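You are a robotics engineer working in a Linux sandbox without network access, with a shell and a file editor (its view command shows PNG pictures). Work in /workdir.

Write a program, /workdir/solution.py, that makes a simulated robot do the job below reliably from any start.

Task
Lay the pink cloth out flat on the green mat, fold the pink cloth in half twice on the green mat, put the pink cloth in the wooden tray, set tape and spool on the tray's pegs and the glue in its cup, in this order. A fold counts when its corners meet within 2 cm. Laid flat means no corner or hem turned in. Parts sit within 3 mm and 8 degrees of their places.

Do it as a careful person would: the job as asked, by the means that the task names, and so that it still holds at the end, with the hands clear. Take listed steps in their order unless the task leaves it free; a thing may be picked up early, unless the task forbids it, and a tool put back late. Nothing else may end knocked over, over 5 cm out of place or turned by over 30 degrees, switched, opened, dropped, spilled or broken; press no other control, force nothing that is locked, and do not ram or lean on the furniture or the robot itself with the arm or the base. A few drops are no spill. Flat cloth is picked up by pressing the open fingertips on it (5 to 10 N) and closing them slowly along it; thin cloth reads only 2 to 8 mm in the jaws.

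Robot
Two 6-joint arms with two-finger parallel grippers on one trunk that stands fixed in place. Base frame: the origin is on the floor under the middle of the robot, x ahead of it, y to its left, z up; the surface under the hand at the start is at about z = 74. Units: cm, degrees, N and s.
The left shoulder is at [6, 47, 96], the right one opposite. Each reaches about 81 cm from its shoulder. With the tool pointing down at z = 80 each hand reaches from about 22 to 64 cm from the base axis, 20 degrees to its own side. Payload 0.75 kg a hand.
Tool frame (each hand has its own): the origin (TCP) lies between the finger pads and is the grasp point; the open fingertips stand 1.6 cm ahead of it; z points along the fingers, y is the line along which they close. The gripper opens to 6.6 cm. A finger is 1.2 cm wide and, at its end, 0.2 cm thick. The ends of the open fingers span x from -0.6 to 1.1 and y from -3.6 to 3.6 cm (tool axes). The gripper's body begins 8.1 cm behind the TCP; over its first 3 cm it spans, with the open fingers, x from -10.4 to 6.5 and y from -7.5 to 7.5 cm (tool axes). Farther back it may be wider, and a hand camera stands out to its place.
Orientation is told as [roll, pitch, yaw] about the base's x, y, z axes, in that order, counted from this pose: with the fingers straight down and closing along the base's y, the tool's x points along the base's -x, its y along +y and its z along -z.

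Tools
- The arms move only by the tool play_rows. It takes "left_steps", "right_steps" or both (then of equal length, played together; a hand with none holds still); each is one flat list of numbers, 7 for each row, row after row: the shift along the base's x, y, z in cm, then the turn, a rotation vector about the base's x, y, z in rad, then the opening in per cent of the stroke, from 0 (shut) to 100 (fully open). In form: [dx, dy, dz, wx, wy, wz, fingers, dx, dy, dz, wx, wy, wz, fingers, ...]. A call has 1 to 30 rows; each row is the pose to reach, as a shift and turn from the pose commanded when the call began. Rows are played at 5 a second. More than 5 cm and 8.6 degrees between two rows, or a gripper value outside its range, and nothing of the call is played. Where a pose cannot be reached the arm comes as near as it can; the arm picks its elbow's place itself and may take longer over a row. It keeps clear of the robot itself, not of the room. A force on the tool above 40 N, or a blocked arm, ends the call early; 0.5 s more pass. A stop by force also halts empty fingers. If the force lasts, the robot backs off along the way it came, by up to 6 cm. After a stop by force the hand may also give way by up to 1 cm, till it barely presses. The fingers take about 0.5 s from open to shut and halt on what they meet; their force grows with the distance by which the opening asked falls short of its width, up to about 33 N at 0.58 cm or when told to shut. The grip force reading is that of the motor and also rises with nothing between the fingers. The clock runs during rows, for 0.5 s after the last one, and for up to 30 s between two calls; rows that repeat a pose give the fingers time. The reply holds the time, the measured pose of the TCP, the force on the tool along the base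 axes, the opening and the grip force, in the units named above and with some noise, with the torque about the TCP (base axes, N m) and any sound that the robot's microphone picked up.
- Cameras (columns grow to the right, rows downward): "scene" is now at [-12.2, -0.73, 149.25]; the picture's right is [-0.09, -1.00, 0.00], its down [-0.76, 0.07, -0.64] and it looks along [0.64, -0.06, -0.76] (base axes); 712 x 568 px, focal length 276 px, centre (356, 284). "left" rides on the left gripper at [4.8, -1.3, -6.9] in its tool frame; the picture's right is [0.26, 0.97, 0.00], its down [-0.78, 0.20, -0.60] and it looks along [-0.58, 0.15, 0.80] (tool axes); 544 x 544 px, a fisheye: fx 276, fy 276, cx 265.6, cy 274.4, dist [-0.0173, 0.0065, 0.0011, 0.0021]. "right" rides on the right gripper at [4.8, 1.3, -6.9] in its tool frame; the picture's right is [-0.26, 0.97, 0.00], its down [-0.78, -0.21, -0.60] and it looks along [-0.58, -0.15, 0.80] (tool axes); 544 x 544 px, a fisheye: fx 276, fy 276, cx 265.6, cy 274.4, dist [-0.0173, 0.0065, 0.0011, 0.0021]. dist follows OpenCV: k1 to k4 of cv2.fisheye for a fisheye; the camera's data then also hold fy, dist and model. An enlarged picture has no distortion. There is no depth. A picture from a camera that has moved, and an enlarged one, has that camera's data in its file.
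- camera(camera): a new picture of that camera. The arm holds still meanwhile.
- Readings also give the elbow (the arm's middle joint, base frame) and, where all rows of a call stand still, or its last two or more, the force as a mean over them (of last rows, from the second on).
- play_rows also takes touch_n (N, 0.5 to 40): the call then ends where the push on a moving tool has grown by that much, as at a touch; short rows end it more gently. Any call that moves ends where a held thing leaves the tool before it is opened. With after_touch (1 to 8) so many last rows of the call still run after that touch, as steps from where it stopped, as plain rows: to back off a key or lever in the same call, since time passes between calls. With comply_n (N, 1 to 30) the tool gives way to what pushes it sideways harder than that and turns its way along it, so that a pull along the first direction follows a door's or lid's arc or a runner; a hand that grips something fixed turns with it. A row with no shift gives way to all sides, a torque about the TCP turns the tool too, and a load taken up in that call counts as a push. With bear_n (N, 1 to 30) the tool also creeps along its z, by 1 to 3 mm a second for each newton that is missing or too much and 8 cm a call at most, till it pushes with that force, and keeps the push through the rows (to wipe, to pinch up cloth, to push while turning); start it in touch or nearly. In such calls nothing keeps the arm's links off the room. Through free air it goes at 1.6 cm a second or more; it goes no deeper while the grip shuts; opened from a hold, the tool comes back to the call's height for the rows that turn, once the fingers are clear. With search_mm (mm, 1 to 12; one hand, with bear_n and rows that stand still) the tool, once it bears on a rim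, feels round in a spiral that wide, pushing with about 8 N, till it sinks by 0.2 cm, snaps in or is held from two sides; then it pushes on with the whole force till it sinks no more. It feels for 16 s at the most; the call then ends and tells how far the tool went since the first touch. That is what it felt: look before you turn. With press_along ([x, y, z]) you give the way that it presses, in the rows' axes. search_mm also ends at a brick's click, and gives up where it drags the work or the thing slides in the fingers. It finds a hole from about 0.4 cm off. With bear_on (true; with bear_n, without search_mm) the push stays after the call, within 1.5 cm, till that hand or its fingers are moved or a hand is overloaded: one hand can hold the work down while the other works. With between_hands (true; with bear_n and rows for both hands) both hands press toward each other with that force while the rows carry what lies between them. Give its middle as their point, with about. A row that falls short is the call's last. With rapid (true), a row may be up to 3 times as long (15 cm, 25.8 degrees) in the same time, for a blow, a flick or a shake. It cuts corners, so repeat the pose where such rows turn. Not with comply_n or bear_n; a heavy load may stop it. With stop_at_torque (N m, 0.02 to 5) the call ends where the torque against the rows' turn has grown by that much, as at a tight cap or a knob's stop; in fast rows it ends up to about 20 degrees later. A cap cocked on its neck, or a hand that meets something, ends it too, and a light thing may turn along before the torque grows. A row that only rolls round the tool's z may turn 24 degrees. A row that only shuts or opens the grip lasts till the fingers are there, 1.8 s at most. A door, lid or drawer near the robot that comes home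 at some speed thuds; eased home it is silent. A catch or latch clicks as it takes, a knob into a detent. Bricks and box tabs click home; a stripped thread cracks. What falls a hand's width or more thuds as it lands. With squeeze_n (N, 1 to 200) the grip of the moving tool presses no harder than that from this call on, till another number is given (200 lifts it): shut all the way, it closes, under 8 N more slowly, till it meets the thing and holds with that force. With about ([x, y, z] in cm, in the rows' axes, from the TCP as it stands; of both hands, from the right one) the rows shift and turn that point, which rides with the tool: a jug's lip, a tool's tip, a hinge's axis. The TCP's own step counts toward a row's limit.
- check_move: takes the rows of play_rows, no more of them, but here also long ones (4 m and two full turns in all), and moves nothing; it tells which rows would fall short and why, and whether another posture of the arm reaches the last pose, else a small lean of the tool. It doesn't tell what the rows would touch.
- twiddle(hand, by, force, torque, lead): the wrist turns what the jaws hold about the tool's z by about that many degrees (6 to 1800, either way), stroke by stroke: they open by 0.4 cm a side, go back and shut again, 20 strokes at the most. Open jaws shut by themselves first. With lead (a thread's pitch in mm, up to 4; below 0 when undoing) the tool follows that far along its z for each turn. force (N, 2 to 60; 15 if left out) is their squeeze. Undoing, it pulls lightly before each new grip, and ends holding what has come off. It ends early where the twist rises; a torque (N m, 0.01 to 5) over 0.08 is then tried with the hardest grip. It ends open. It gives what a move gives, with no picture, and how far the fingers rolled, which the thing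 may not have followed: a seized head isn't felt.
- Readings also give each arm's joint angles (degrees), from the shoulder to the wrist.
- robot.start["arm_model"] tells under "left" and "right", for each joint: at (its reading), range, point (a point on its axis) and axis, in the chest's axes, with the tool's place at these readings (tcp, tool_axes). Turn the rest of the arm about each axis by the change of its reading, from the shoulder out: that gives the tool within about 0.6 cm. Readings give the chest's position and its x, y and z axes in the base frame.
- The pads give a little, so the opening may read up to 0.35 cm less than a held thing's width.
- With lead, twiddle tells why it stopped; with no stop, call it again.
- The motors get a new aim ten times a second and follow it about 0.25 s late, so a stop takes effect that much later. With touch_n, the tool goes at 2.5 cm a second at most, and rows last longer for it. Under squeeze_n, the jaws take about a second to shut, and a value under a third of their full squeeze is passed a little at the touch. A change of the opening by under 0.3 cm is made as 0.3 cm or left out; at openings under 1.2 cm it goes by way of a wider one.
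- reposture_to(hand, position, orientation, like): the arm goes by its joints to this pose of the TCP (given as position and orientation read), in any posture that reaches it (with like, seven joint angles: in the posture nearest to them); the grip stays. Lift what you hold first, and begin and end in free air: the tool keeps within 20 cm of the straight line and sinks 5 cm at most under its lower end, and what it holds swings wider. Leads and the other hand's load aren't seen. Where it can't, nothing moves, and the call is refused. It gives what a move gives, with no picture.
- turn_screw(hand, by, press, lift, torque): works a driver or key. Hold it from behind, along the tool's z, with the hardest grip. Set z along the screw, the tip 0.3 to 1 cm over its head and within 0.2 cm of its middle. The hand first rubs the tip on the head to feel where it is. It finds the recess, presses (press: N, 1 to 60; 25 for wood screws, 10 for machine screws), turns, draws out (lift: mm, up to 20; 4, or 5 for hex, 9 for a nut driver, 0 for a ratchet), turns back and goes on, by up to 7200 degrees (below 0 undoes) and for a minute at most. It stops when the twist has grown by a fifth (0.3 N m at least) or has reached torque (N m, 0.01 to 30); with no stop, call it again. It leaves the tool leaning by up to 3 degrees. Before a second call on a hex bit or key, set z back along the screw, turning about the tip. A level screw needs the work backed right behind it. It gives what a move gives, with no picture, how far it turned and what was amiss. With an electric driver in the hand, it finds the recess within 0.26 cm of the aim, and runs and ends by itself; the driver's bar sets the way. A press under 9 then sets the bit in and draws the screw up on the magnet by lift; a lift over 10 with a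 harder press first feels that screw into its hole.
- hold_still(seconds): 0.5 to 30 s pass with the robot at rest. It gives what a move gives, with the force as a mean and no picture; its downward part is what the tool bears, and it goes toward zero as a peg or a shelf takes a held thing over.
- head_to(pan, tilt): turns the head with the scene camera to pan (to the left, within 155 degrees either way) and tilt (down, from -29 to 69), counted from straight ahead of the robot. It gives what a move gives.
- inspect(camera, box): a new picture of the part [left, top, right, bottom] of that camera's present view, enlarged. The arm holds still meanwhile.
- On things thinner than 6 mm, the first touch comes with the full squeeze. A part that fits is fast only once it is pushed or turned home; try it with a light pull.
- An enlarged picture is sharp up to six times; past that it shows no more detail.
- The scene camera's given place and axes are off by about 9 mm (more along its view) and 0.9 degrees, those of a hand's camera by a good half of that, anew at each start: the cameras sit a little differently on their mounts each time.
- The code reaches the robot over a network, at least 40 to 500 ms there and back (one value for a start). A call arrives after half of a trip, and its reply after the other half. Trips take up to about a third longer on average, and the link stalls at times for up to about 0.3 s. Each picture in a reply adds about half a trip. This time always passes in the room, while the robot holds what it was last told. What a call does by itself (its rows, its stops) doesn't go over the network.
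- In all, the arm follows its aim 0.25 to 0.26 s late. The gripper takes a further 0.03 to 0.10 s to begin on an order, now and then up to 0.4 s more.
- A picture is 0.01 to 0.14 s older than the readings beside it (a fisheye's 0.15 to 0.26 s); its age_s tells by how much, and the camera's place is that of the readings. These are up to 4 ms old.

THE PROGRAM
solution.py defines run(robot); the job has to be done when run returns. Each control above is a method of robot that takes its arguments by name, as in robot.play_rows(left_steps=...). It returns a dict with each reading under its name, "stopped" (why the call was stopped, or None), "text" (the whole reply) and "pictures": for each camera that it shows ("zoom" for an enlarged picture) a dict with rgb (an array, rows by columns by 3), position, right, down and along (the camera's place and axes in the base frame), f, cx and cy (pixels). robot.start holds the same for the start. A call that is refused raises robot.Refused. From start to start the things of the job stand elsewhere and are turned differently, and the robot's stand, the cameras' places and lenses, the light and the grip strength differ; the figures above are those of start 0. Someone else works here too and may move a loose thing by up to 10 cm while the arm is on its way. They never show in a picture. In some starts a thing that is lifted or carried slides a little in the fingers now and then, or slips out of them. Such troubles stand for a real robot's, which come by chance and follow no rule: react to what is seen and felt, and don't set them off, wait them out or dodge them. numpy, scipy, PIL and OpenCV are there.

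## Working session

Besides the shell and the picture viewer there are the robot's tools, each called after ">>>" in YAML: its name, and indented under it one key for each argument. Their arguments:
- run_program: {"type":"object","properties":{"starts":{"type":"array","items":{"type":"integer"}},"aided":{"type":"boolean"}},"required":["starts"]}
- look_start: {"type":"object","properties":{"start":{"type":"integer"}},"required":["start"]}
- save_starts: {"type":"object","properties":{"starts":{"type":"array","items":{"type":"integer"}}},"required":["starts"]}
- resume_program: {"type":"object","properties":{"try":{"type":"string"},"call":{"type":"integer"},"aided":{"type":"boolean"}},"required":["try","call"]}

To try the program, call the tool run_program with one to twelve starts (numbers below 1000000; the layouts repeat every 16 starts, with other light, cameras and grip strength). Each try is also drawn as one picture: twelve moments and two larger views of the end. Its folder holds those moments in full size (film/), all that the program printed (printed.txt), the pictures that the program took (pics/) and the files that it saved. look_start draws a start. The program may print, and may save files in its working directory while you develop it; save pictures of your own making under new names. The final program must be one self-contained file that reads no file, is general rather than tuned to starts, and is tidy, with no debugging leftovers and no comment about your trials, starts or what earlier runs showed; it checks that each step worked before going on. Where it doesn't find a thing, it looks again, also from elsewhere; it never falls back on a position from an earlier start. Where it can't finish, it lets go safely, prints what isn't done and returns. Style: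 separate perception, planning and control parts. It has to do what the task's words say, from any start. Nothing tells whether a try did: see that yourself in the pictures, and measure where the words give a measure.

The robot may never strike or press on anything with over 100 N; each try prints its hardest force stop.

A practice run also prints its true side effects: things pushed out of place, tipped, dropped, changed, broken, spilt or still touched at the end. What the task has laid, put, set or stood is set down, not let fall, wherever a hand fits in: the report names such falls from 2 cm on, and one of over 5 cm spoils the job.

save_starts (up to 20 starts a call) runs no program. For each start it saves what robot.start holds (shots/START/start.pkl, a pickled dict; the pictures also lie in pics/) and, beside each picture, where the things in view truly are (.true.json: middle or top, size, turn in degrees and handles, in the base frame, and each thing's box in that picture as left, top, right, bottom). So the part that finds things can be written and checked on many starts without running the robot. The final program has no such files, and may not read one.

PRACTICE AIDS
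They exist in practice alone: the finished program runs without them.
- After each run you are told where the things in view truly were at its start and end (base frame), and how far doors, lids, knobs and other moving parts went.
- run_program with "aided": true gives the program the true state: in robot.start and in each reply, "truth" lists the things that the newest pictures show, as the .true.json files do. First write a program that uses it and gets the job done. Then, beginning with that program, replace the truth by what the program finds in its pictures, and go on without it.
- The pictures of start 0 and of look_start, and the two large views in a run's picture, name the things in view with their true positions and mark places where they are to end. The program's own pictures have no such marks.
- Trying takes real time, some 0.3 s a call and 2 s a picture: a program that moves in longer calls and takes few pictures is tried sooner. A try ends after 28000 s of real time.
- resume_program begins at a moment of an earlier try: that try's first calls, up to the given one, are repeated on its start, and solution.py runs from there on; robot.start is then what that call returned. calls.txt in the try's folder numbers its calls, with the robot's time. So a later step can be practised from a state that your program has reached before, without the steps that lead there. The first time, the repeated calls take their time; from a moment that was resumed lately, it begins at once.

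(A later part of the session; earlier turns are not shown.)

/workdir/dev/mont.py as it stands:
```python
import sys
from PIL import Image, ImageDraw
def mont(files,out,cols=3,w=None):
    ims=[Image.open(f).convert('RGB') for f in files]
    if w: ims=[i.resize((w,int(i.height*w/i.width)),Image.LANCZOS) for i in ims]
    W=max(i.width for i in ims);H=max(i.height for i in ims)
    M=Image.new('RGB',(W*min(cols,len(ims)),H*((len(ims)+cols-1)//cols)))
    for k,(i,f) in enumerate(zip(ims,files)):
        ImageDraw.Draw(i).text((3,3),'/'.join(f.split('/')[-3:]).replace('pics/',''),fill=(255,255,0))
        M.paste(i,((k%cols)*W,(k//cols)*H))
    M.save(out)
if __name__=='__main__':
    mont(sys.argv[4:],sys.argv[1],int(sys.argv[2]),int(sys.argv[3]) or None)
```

View /tmp/m.png

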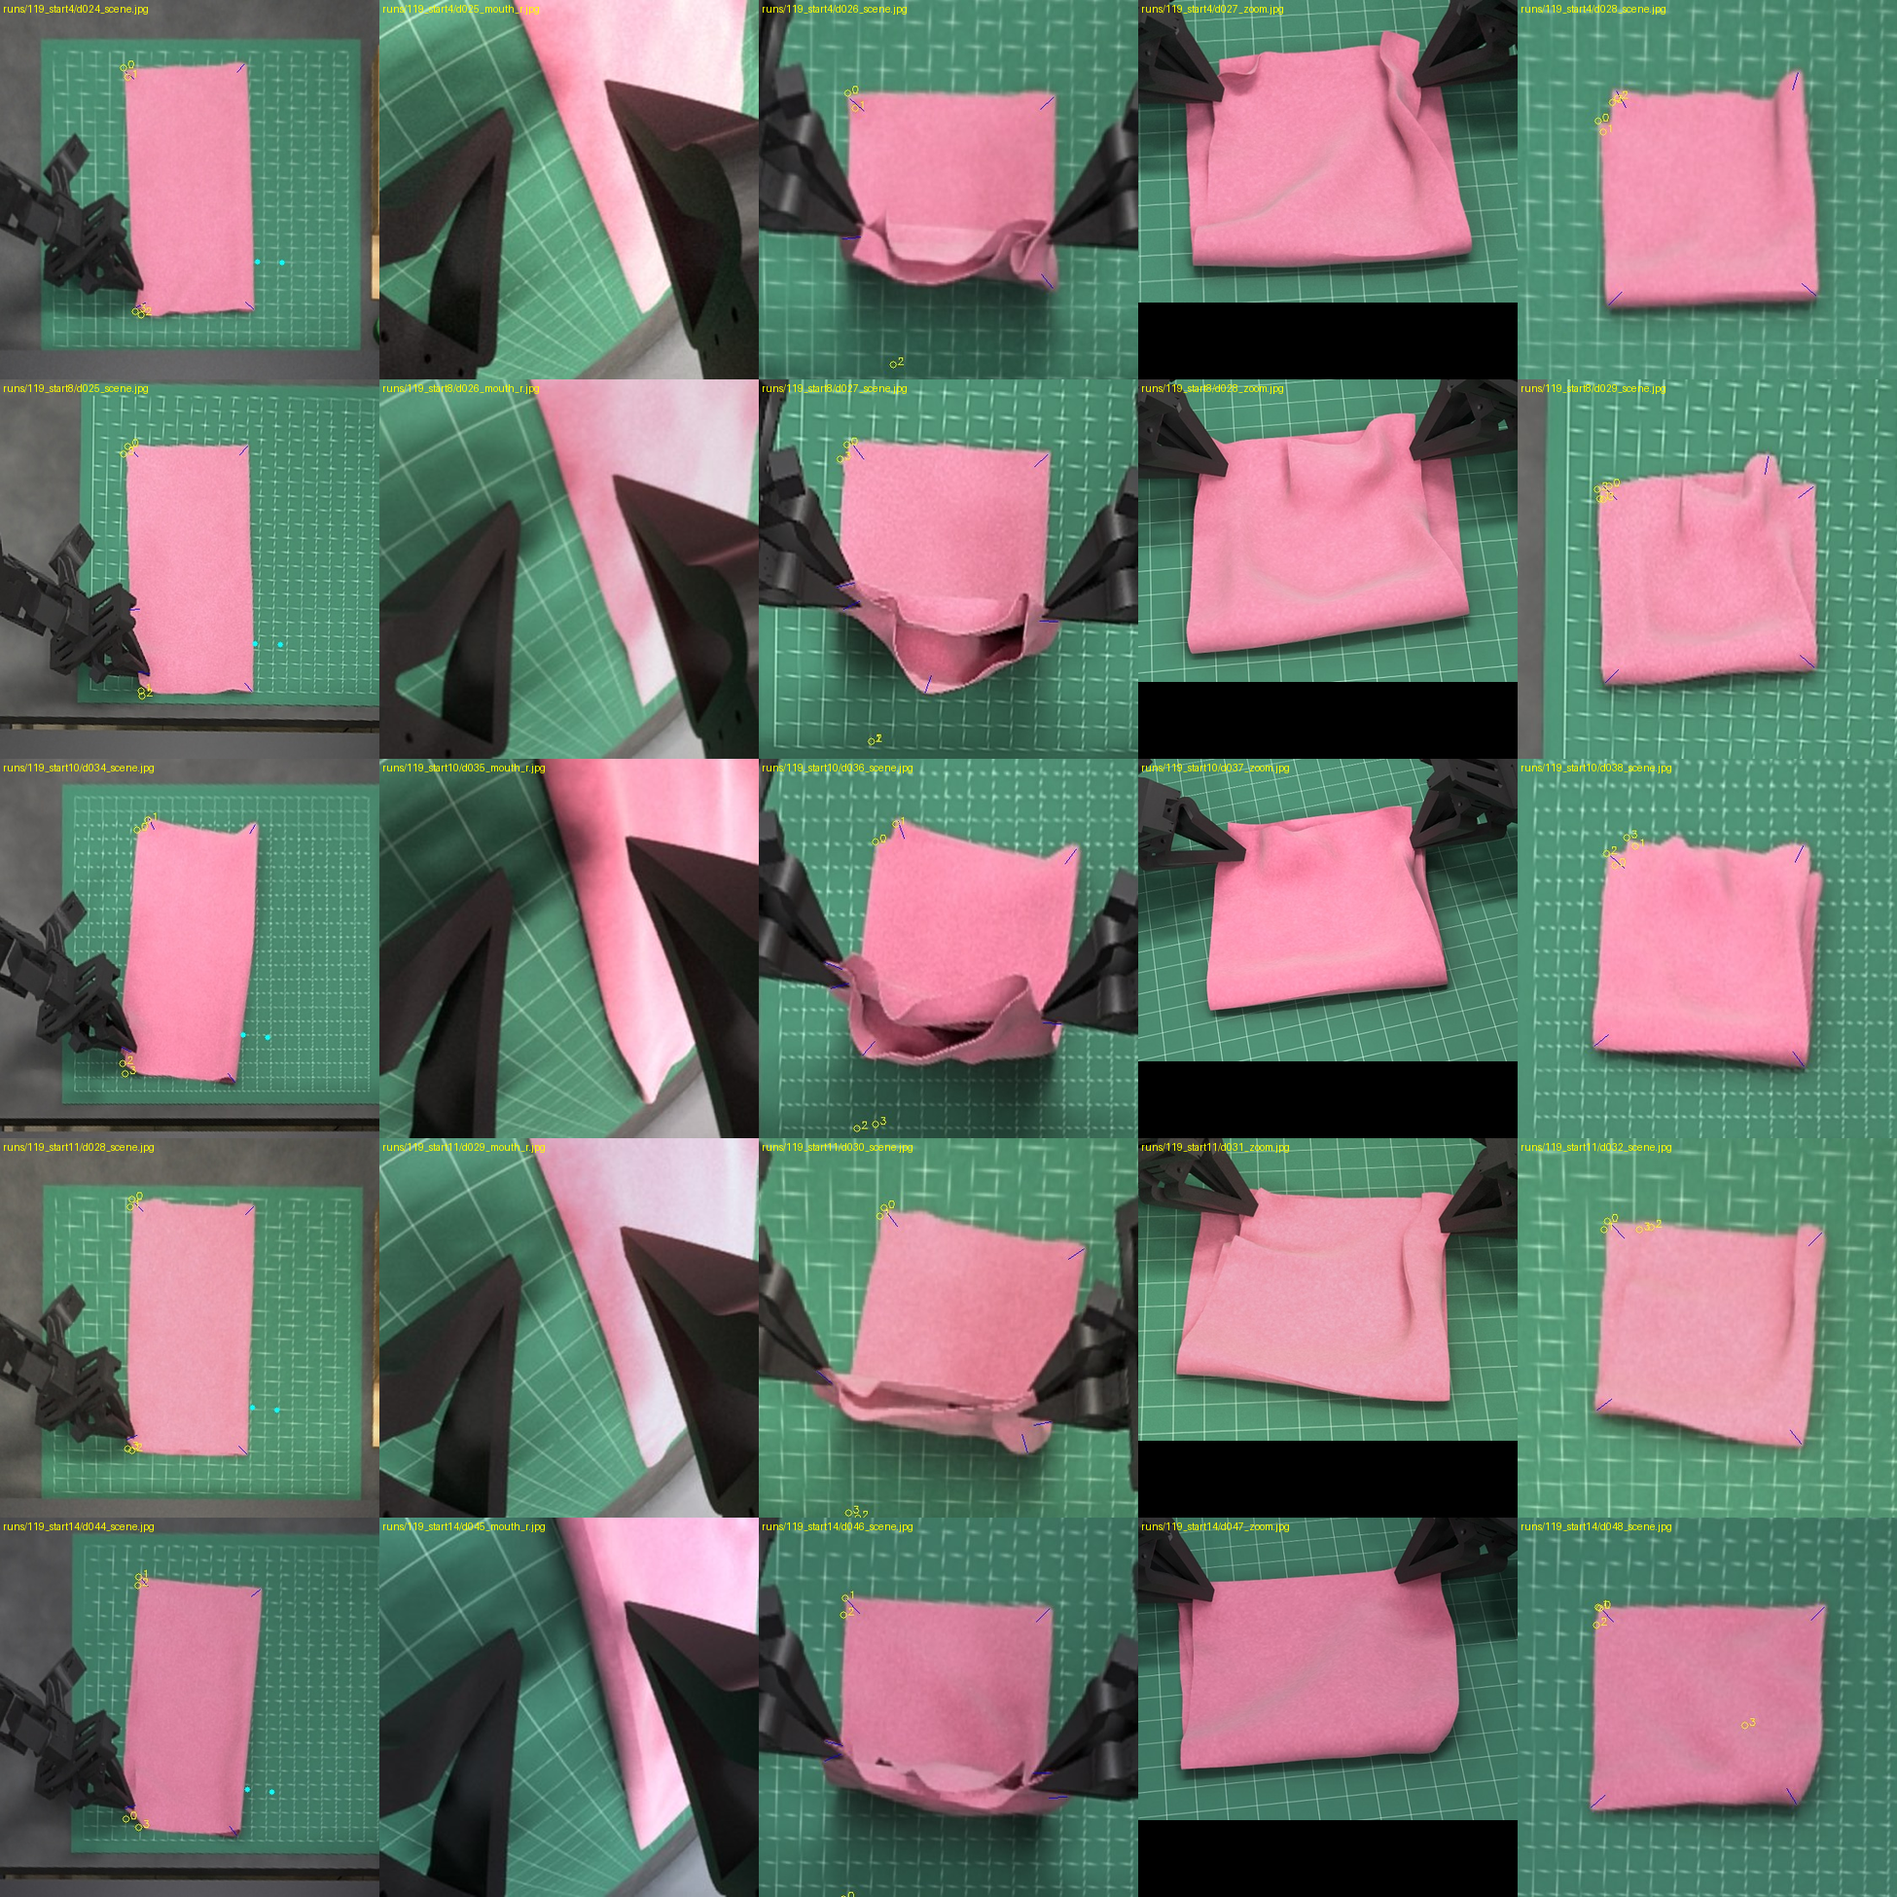

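```bash
cd /workdir; for s in 4 8 10 11 14; do grep -h "take \[" runs/119_start$s/log.txt | tail -3 | cut -c1-200 | grep -v "right"; grep -h "vary" runs/119_start$s/log.txt | tail -3 | head -1; done; python3 dev/mont.py /tmp/m.png 5 380 runs/119_start4/d0{23,29,30,31}* runs/119_start4/film/08* runs/119_start8/d0{24,30,31,32}* runs/119_start8/film/08*  runs/119_start10/d0{33,39,40,41}* runs/119_start10/film/11* runs/119_start11/d0{27,33,34,35}* runs/119_start11/film/10* runs/119_start14/d0{43,49,50,51}* runs/119_start14/film/10*; ls runs/119_start4/film
```

```text
[136 300s]   take [('left', 'B-45/-10', array([38.14,  2.2 ]), -101, 0, 0.3)] -> False [0.0, 0.0]
[159 349s]   take [('left', 'B-45/-2', array([35.89,  3.17]), -93, 0, 0.2)] -> True [0.22, 0.0]
[156 344s]      vary {'ARCH_BERTH': 8.0, 'ARCH_INSET': 1.5, 'ARCH_WIDTH': 3.4, 'SKIM': 0.1}
[136 311s]   take [('left', 'B-45/-5', array([38.01,  2.93]), -95, 0, 0.3)] -> True [0.15, 0.0]
[160 358s]   take [('left', 'B-45/0', array([33.4 ,  2.87]), -91, 0, 0.3)] -> True [0.22, 1.21]
[157 353s]      vary {'ARCH_BERTH': 5.5, 'ARCH_INSET': 2.4, 'ARCH_WIDTH': 3.4, 'SKIM': -0.15}
[231 569s]   take [('left', 'B-45/-6', array([35.68,  3.53]), -97, 0, 0.4)] -> True [0.19, 0.0]
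[228 564s]      vary {'ARCH_BERTH': 5.5, 'ARCH_INSET': 2.4, 'ARCH_WIDTH': 3.4, 'SKIM': -0.15}
[188 507s]   take [('left', 'B-45/-5', array([37.77,  3.25]), -95, 0, 0.3)] -> True [0.22, 0.0]
[185 501s]      vary {'ARCH_BERTH': 8.0, 'ARCH_INSET': 1.5, 'ARCH_WIDTH': 3.4, 'SKIM': 0.1}
[302 770s]   take [('left', 'B-45/-7', array([35.16,  1.52]), -97, 0, 0.3)] -> True [0.16, 0.0]
[299 766s]      vary {'ARCH_BERTH': 5.5, 'ARCH_INSET': 2.4, 'ARCH_WIDTH': 3.4, 'SKIM': -0.15}
00_0s.png
01_24s.png
02_48s.png
03_77s.png
04_108s.png
05_136s.png
06_186s.png
07_232s.png
08_294s.png
09_368s.png
10_457s.png
11_536s.png
```

View /tmp/m.png

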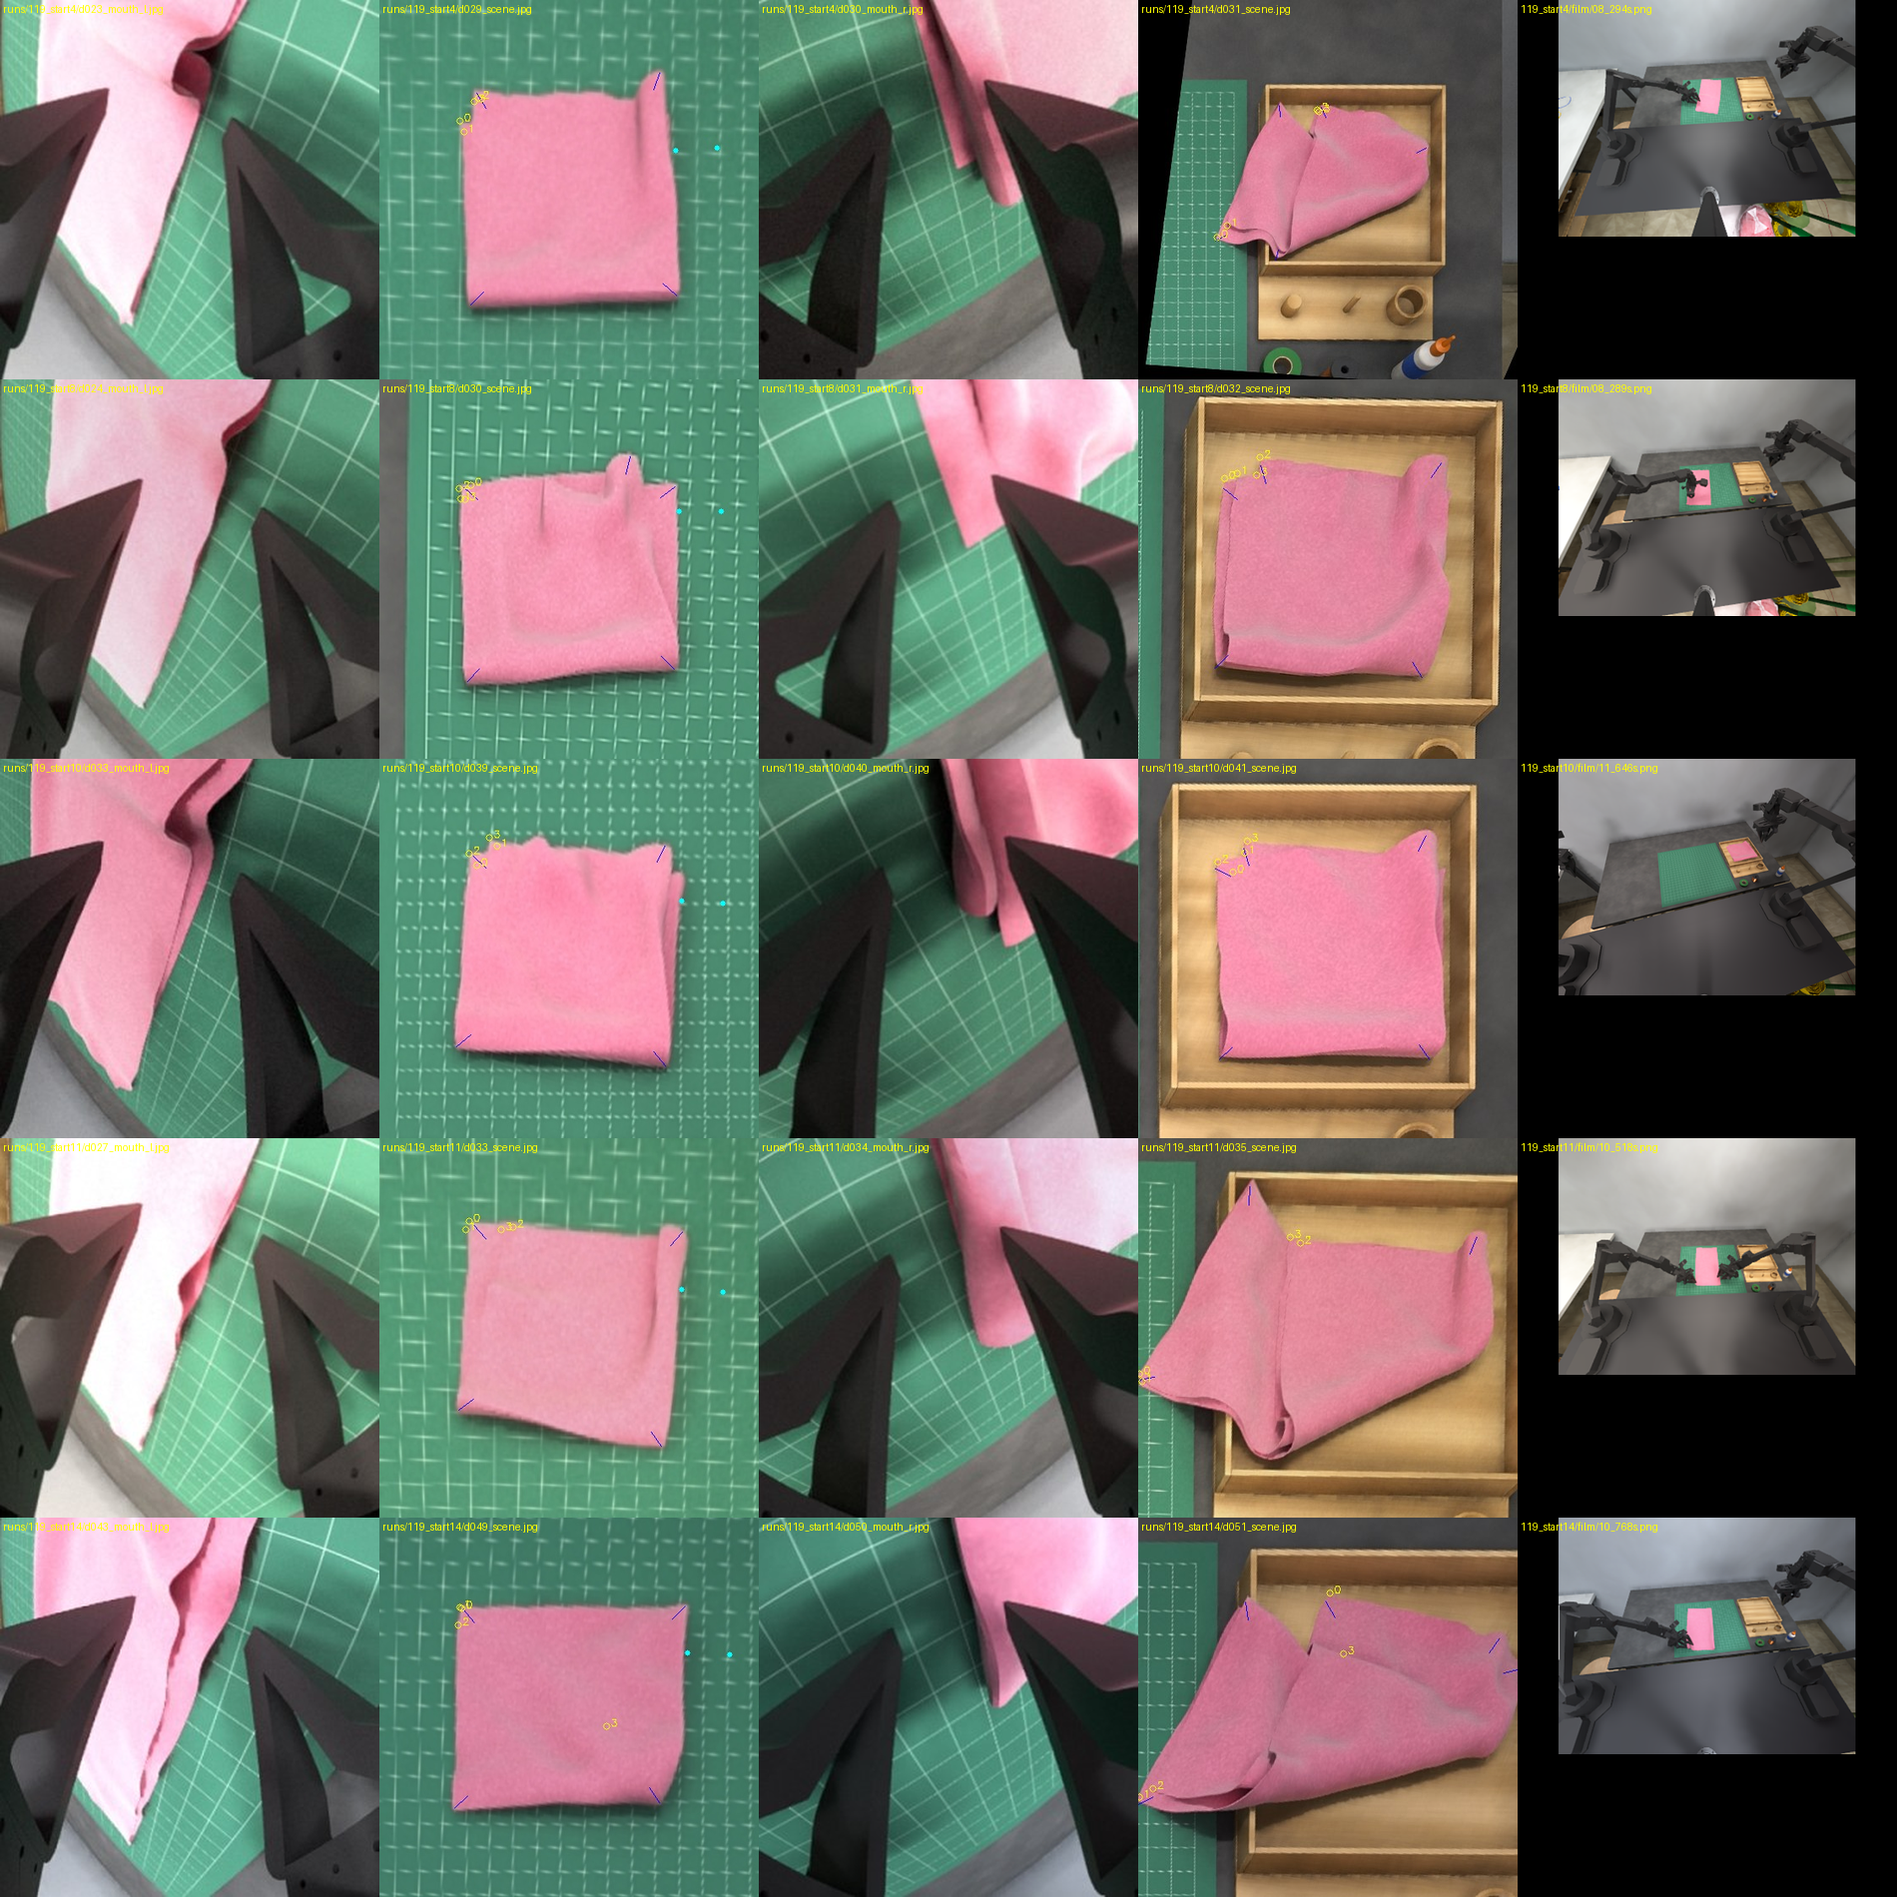

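```bash
cd /workdir; ls runs | sed 's/_start.*//' | uniq -c | awk '{printf "%s:%s ",$2,$1}'; echo; for d in $(ls -d runs/0[2-6]*); do if grep -qi "stow\|packet" $d/log.txt 2>/dev/null; then echo $d $(grep -i "stow\|packet" $d/log.txt | cut -c1-110 | head -3 | tr '\n' '|'); fi; done | head -40
```

```text
002:1 003:4 004:3 005:2 006:6 007:1 008:8 009:12 010:1 011:1 012:1 013:1 014:1 015:1 016:1 017:1 018:1 019:1 020:1 021:1 022:1 023:1 024:1 025:1 026:1 027:1 028:1 029:1 030:1 031:1 032:1 033:1 034:1 035:1 036:1 037:1 038:1 039:1 040:1 041:1 042:4 043:6 044:12 045:1 046:1 047:1 048:1 049:12 050:1 051:1 052:1 053:1 054:1 055:1 056:1 057:1 058:1 059:1 060:1 061:1 062:1 063:1 064:1 065:1 066:1 067:1 068:1 069:1 070:1 071:1 072:1 073:1 074:1 075:1 076:1 077:1 078:1 079:1 080:1 081:1 082:1 083:1 084:1 085:1 086:1 087:1 088:1 089:1 090:1 091:1 092:1 093:1 094:1 095:1 096:1 097:1 098:1 099:1 100:1 101:1 102:1 103:1 104:1 105:1 106:1 107:1 108:1 109:1 110:1 111:1 112:1 113:1 114:6 115:1 116:1 117:6 118:12 119:12 
runs/049_start0 fold_and_stow(rig, todo)| File "solution.py", line 1817, in fold_and_stow|
runs/049_start1 fold_and_stow(rig, todo)| File "solution.py", line 1817, in fold_and_stow|
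runs/049_start10 fold_and_stow(rig, todo)| File "solution.py", line 1817, in fold_and_stow|
runs/049_start11 fold_and_stow(rig, todo)| File "solution.py", line 1817, in fold_and_stow|
runs/049_start2 fold_and_stow(rig, todo)| File "solution.py", line 1817, in fold_and_stow|
runs/049_start3 fold_and_stow(rig, todo)| File "solution.py", line 1817, in fold_and_stow|
runs/049_start4 fold_and_stow(rig, todo)| File "solution.py", line 1817, in fold_and_stow|
runs/049_start6 fold_and_stow(rig, todo)| File "solution.py", line 1817, in fold_and_stow|
runs/049_start7 fold_and_stow(rig, todo)| File "solution.py", line 1817, in fold_and_stow|
runs/049_start8 fold_and_stow(rig, todo)| File "solution.py", line 1817, in fold_and_stow|
runs/049_start9 fold_and_stow(rig, todo)| File "solution.py", line 1817, in fold_and_stow|
```

```bash
cd /workdir; for n in 0{20..49}; do d=$(ls -d runs/${n}_* | head -1); echo "$d $(awk '/^def run\(robot\)/{p=1;buf=""} p{buf=buf" "$0} /dev harness/{p=0; last=buf} END{print last}' $d/solution.py | tr -s ' ' | cut -c1-330)"; done | grep -i "tray\|stow\|packet\|scoop" | head -20; ls dev; cat runs/119_start8/calls.txt | sed -n '178,190p' | cut -c1-150
```

```text
runs/049_start0  def run(robot): rig = Rig(robot) todo = ["lay the cloth out flat", "fold it twice", "put it in the tray", "set tape, spool and glue"] try: rig.calibrate() fold_and_stow(rig, todo) Setter(rig).run() except (Trouble, robot.Refused) as trouble: print(f"gave up ({trouble}); not done: {', '.join(todo)}") rig.let_go_safely() _LIMIT =
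a1.py
a2.py
a3.py
a4.py
a5.py
a6.py
arch.py
b1.py
brief.py
build.sh
cam.py
e1.py
e2.py
e3.py
e4.py
f1.py
grid.py
h1.py
harness.py
hooks.py
last.sh
lib0.py
load.py
m1.py
mock.py
mont.py
mouths.py
p1.py
p2.py
queue
r1.py
r10.py
r11.py
r12.py
r13.py
r2.py
r3.py
r4.py
r5.py
r6.py
r7.py
r8.py
r9.py
slides.py
src_118
t1.py
t2.py
t3.py
t4.py
t5.py
t6.py
t7.py
t8.py
t9.py
178 386.2 s play_rows
179 390.1 s play_rows
180 393.8 s play_rows
181 394.0 s inspect
182 396.3 s play_rows
183 396.4 s inspect
184 397.1 s inspect
185 401.1 s play_rows
186 401.2 s inspect
187 402.9 s play_rows
188 403.1 s camera
189 405.7 s play_rows
190 407.9 s play_rows
```

```bash
cd /workdir; grep -l -i "tray" dev/[abehrm]*.py dev/queue/* 2>/dev/null; for f in $(grep -l -i "tray" dev/[abehr]*.py); do echo "## $f"; head -c 900 $f; done | head -90; grep -l -i "tray" runs/0[1-4]*/log.txt | head -20
```

```text
dev/harness.py
dev/hooks.py
dev/mock.py
dev/r5.py
## dev/harness.py


# ======================================================================== dev harness
import time as _time, pickle as _pickle, traceback as _tb, os as _os, glob as _glob
np.set_printoptions(precision=1, suppress=True, linewidth=250)
_log = open("log.txt", "a")
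_T0 = _time.time()
_S = {"t": 0.0, "n": 0, "call": 0, "pic": 0}
_print = print
_START = _os.getcwd().split("start")[-1]
def print(*a):
    _log.write("[%d %.0fs] " % (_S["call"], _S["t"]) + " ".join("%.2f" % x if isinstance(x, float) else str(x) for x in a) + "\n"); _log.flush()
class _Robot:
    def __init__(s, r): s._r = r; s.start = r.start; s.Refused = r.Refused
    def __getattr__(s, n):
        f = getattr(s._r, n)
        def g(**k):
            r = f(**k); _S["call"] += 1; _S["t"] = r.get("t", _S["t"])
            if r.get("stopped"): print("   STOP", r["stopped"])
            if n == "play_rows":
                x = [l ## dev/hooks.py
np.set_printoptions(precision=2, suppress=True, linewidth=250)
def _tc():
    t = _truth("pink cloth"); return t and np.array(t["own_corners"]) + at(_S.get("shift", np.zeros(2)), -74.3)
def _g(g): return (g.side, "B%+d/%d" % (g.blade.roll, g.blade.heading) if g.blade else "P", g.stand.p[:2], round(g.stand.heading), round(g.stand.tilt), round(float(g.cost), 1))
_wrap(ClothHands, "take", lambda r, w, o, grips, *a, **k: print("  take", [_g(g) for g in grips], "->", r, [w.rig.width(s) for s in SIDES]))
_wrap(Pair, "stretch", lambda r, p, most: print("   stretched %.1f -> %.1f" % (_S["span"], p.span)), lambda p, most: _S.update(span=p.span))
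def _stage(w, *a, _n=""):
    if _S["t"] > globals().get("_LIMIT", 1e9) and _n in ("find_diagonal", "lay_from_end"): raise SystemError("time")
    print("STAGE", _n, [w.rig.width(s) for s in SIDES])
for _c, _ns in ((Spreader, "find_diagonal trail find_end## dev/r5.py

def edge_pinch(arm, point, inward, width=6.0, off=0.6, side=None):
    """Across an edge; the inner finger stays where it is."""
    opts = []
    for rank, swing in enumerate(ACROSS_EDGE):
        c = toward(bearing(inward) + swing - np.sign(swing) * 90.0)
        outer = point - inward * off
        p = pinch_at(arm, outer + c * width / 2, bearing(inward) + swing, swing, width)
        if p: opts.append((5.0 * rank + abs(p.place.tilt) + 0.2 * abs(arm.spin(point, p.place.heading)), rank, p._replace(slide=c * width / 2)))
    return min(opts)[2] if opts else None

def both(rig, *shifts, **k):
    rig.follow({s: [rig.place(s).moved(x) for x in shifts] for s in SIDES}, **k)

def tilted(arm, middle, heading, tilt, swing, width):
    edge = turn("ZY", [heading, -tilt]) @ TOOL_DOWN @ [0.55 * np.clip(tilt / 6.0, -1.0, 1.0), 0.0, 0.0]
    return Pinch(Place(at(middle, MAT_Z) - edge, heading, truns/043_start0/log.txt
runs/043_start1/log.txt
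runs/043_start4/log.txt
runs/043_start5/log.txt
runs/043_start7/log.txt
runs/043_start8/log.txt
runs/044_start10/log.txt
runs/044_start11/log.txt
runs/044_start12/log.txt
runs/044_start13/log.txt
runs/044_start14/log.txt
runs/044_start15/log.txt
runs/044_start2/log.txt
runs/044_start3/log.txt
runs/044_start4/log.txt
runs/044_start5/log.txt
runs/044_start6/log.txt
runs/044_start9/log.txt
runs/049_start5/log.txt
```

```bash
cd /workdir; python3 dev/mont.py /tmp/m.png 7 280 runs/119_start9/d0{12,15,18,21,24,27,30}* runs/119_start15/d0{19,22,25,28,31}* runs/119_start5/d0{13,16}*  runs/119_start10/d0{12,15,21,24}* runs/119_start7/d0{08,11,17}* runs/119_start11/d0{06,09,12,15,18}* runs/119_start14/d0{16,19}*; for s in 9 15; do grep -h "vary\|stretched\|take \[\|flat?" runs/119_start$s/log.txt | tail -22 | sed 's/dents.*TRUE//; s/array//g; s/ARCH_//g' | cut -c1-230; done
```

```text
[116 290s]    stretched 27.1 -> 26.9
[125 313s]   flat? False flaw 1.54 cover 0.955 sides [34.53 34.38 33.95 34.19] diag [49.51 47.38]  open 0.95 sides [33.  31.9 30.3 31.4] z [0.8 0.  0.  1.7] err [[-0.1, 0.1], [-2.0, 2.6], [-0.3, 0.2], [3.9, -2.7]]
[135 337s]      vary {'BERTH': 5.5, 'INSET': 2.4, 'WIDTH': 2.4, 'SKIM': -0.15}
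[138 342s]   take [('left', 'B-36/7', ([36.72,  7.98]), -82, 0, 0.7), ('right', 'B+36/5', ([ 37.38, -20.61]), 95, 0, 0.8)] -> True [0.19, 0.15]
[139 347s]    stretched 28.4 -> 29.4
[148 370s]   flat? False flaw 1.94 cover 0.964 sides [34.61 34.81 34.81 34.45] diag [47.97 50.07]  open 0.97 sides [32.3 31.9 31.5 31.5] z [0.9 0.3 0.  0. ] err [[2.2, 2.9], [-0.4, 0.0], [-3.2, -3.1], [0.3, -0.1]]
[157 396s]      vary {'BERTH': 8.0, 'INSET': 2.4, 'WIDTH': 3.4, 'SKIM': -0.15}
[160 407s]   take [('left', 'B-45/-2', ([38.97, 13.63]), -93, 0, 0.3), ('right', 'B+45/-3', ([ 39.22, -16.06]), 87, 0, 0.8)] -> True [0.19, 0.25]
[161 412s]    stretched 28.3 -> 29.3
[170 435s]   flat? False flaw 1.73 cover 0.972 sides [34.82 34.58 34.31 34.8 ] diag [49.58 48.35]  open 0.98 sides [32.6 31.3 31.3 31.5] z [0.  0.  0.  1.8] err [[0.1, 0.3], [-2.4, 3.1], [0.1, -0.2], [3.5, -3.2]]
[179 463s]      vary {'BERTH': 8.0, 'INSET': 2.4, 'WIDTH': 2.4, 'SKIM': 0.1}
[182 468s]   take [('left', 'B-45/2', ([37.46, 10.64]), -88, 0, 0.2), ('right', 'B+36/1', ([ 38.68, -19.11]), 91, 0, 0.8)] -> True [0.15, 0.15]
[183 473s]    stretched 28.5 -> 29.5
[192 496s]   flat? False flaw 1.79 cover 0.960 sides [34.09 34.72 34.78 34.64] diag [47.7  50.01]  open 0.97 sides [32.6 31.7 31.6 30.7] z [1.7 0.  0.  0. ] err [[1.6, 4.2], [-0.3, 0.4], [-3.2, -2.8], [0.2, 0.1]]
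[201 519s]      vary {'BERTH': 8.0, 'INSET': 2.4, 'WIDTH': 2.4, 'SKIM': 0.1}
[204 530s]   take [('left', 'B-45/-1', ([38.49, 13.84]), -91, 0, 0.3), ('right', 'B+45/-3', ([ 38.09, -15.01]), 86, 0, 0.8)] -> True [0.15, 0.25]
[205 535s]    stretched 28.5 -> 29.5
[214 563s]   flat? False flaw 2.04 cover 0.953 sides [34.76 35.13 33.59 33.92] diag [49.42 47.71]  open 0.94 sides [33.1 31.4 31.8 31.5] z [0.5 0.  0.  2.8] err [[-0.3, 0.1], [-2.2, 3.7], [-0.1, -0.1], [2.0, -2.5]]
[224 586s]      vary {'BERTH': 5.5, 'INSET': 1.5, 'WIDTH': 2.4, 'SKIM': -0.15}
[227 591s]   take [('left', 'B-36/9', ([37.8 , 11.52]), -80, 0, 0.9), ('right', 'B+36/3', ([ 36.38, -19.72]), 94, 0, 0.8)] -> True [0.15, 0.12]
[229 599s]    stretched 28.0 -> 27.9
[238 623s]   flat? True flaw 1.06 cover 0.994 sides [34.77 34.49 34.84 35.61] diag [48.74 50.04]  open 0.99 sides [33.6 32.9 33.2 33.3] z [1.8 0.  0.  0. ] err [[0.7, 2.5], [-0.4, -0.3], [-1.6, -2.0], [-0.0, 0.1]]
[143 387s]      vary {'BERTH': 5.5, 'INSET': 1.5, 'WIDTH': 3.4, 'SKIM': -0.15}
[146 392s]   take [('right', 'B+45/-30', ([ 51.23, -10.61]), 59, 0, 6.2)] -> True [0.14, 0.14]
[148 401s]    stretched 27.9 -> 27.6
[154 416s]   flat? False flaw 9.83 cover 0.602 sides [25.03 33.9  22.22 31.19] diag [41.99 38.24]  open 0.6 sides [21.7 32.6 17.2 26.6] z [1.7 0.  0.  0.1] err [[-0.7, 3.3], [-3.8, 0.9], [-0.3, 0.0], [5.8, -1.6]]
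[164 442s]      vary {'BERTH': 5.5, 'INSET': 1.5, 'WIDTH': 3.4, 'SKIM': -0.15}
[167 447s]   take [('left', 'B-45/8', ([45.51,  9.83]), -81, 0, 2.0), ('right', 'B+36/17', ([ 50.12, -19.05]), 107, 0, 0.9)] -> True [0.18, 0.18]
[169 456s]    stretched 27.1 -> 27.0
[178 480s]   flat? False flaw 1.99 cover 0.912 sides [33.56 34.81 32.56 32.83] diag [48.62 45.91]  open 0.91 sides [31.3 33.1 32.1 32.7] z [1.6 0.  0.  0. ] err [[0.6, 0.9], [-1.8, -0.3], [-2.1, -2.0], [-1.7, 0.8]]
[187 504s]      vary {'BERTH': 5.5, 'INSET': 1.5, 'WIDTH': 2.4, 'SKIM': 0.1}
[190 510s]   take [('left', 'B-45/-2', ([38.1 , 14.05]), -93, 0, 0.3), ('right', 'B+45/3', ([ 37.18, -17.11]), 94, 0, 0.4)] -> True [0.14, 0.18]
[191 515s]    stretched 29.0 -> 30.0
[200 539s]   flat? False flaw 1.31 cover 0.975 sides [33.58 35.25 35.13 34.22] diag [48.74 48.94]  open 0.97 sides [31.3 33.4 34.2 34.2] z [0.2 0.  0.6 1.2] err [[0.1, -0.3], [-2.1, 2.0], [-0.0, -0.1], [0.9, -0.4]]
[209 568s]      vary {'BERTH': 8.0, 'INSET': 2.4, 'WIDTH': 2.4, 'SKIM': -0.15}
[212 574s]   take [('left', 'B-45/-5', ([40.56, 14.32]), -95, 0, 0.4), ('right', 'B+36/-4', ([ 37.96, -15.67]), 86, 0, 0.7)] -> True [0.14, 0.22]
[213 579s]    stretched 28.9 -> 29.9
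[222 604s]   flat? False flaw 1.35 cover 0.975 sides [35.95 35.13 33.24 33.84] diag [48.99 48.66]  open 0.96 sides [34.4 33.6 32.3 33.9] z [1.8 0.  0.  0. ] err [[1.1, 1.2], [-0.5, -0.2], [-1.3, -1.7], [-0.4, 1.2]]
[231 628s]      vary {'BERTH': 5.5, 'INSET': 2.4, 'WIDTH': 3.4, 'SKIM': -0.15}
[234 634s]   take [('left', 'B-45/3', ([36.24, 12.19]), -87, 0, 0.3), ('right', 'B+36/4', ([ 37.5 , -16.82]), 94, 0, 0.8)] -> True [0.14, 0.18]
[235 639s]    stretched 28.9 -> 29.9
[244 663s]   flat? True flaw 1.09 cover 0.990 sides [34.83 35.12 34.55 34.65] diag [49.61 48.78]  open 0.99 sides [33.  33.5 34.8 34.3] z [0.6 0.  0.  0.9] err [[-0.1, 0.2], [-2.1, 1.6], [0.4, 0.0], [0.2, -0.2]]
[254 688s]      vary {'BERTH': 5.5, 'INSET': 2.4, 'WIDTH': 2.4, 'SKIM': 0.1}
[257 698s]   take [('left', 'B-36/3', ([33.99, 10.9 ]), -87, 0, 0.7), ('right', 'B+36/3', ([ 35.34, -18.52]), 94, 0, 0.8)] -> True [0.18, 0.22]
```

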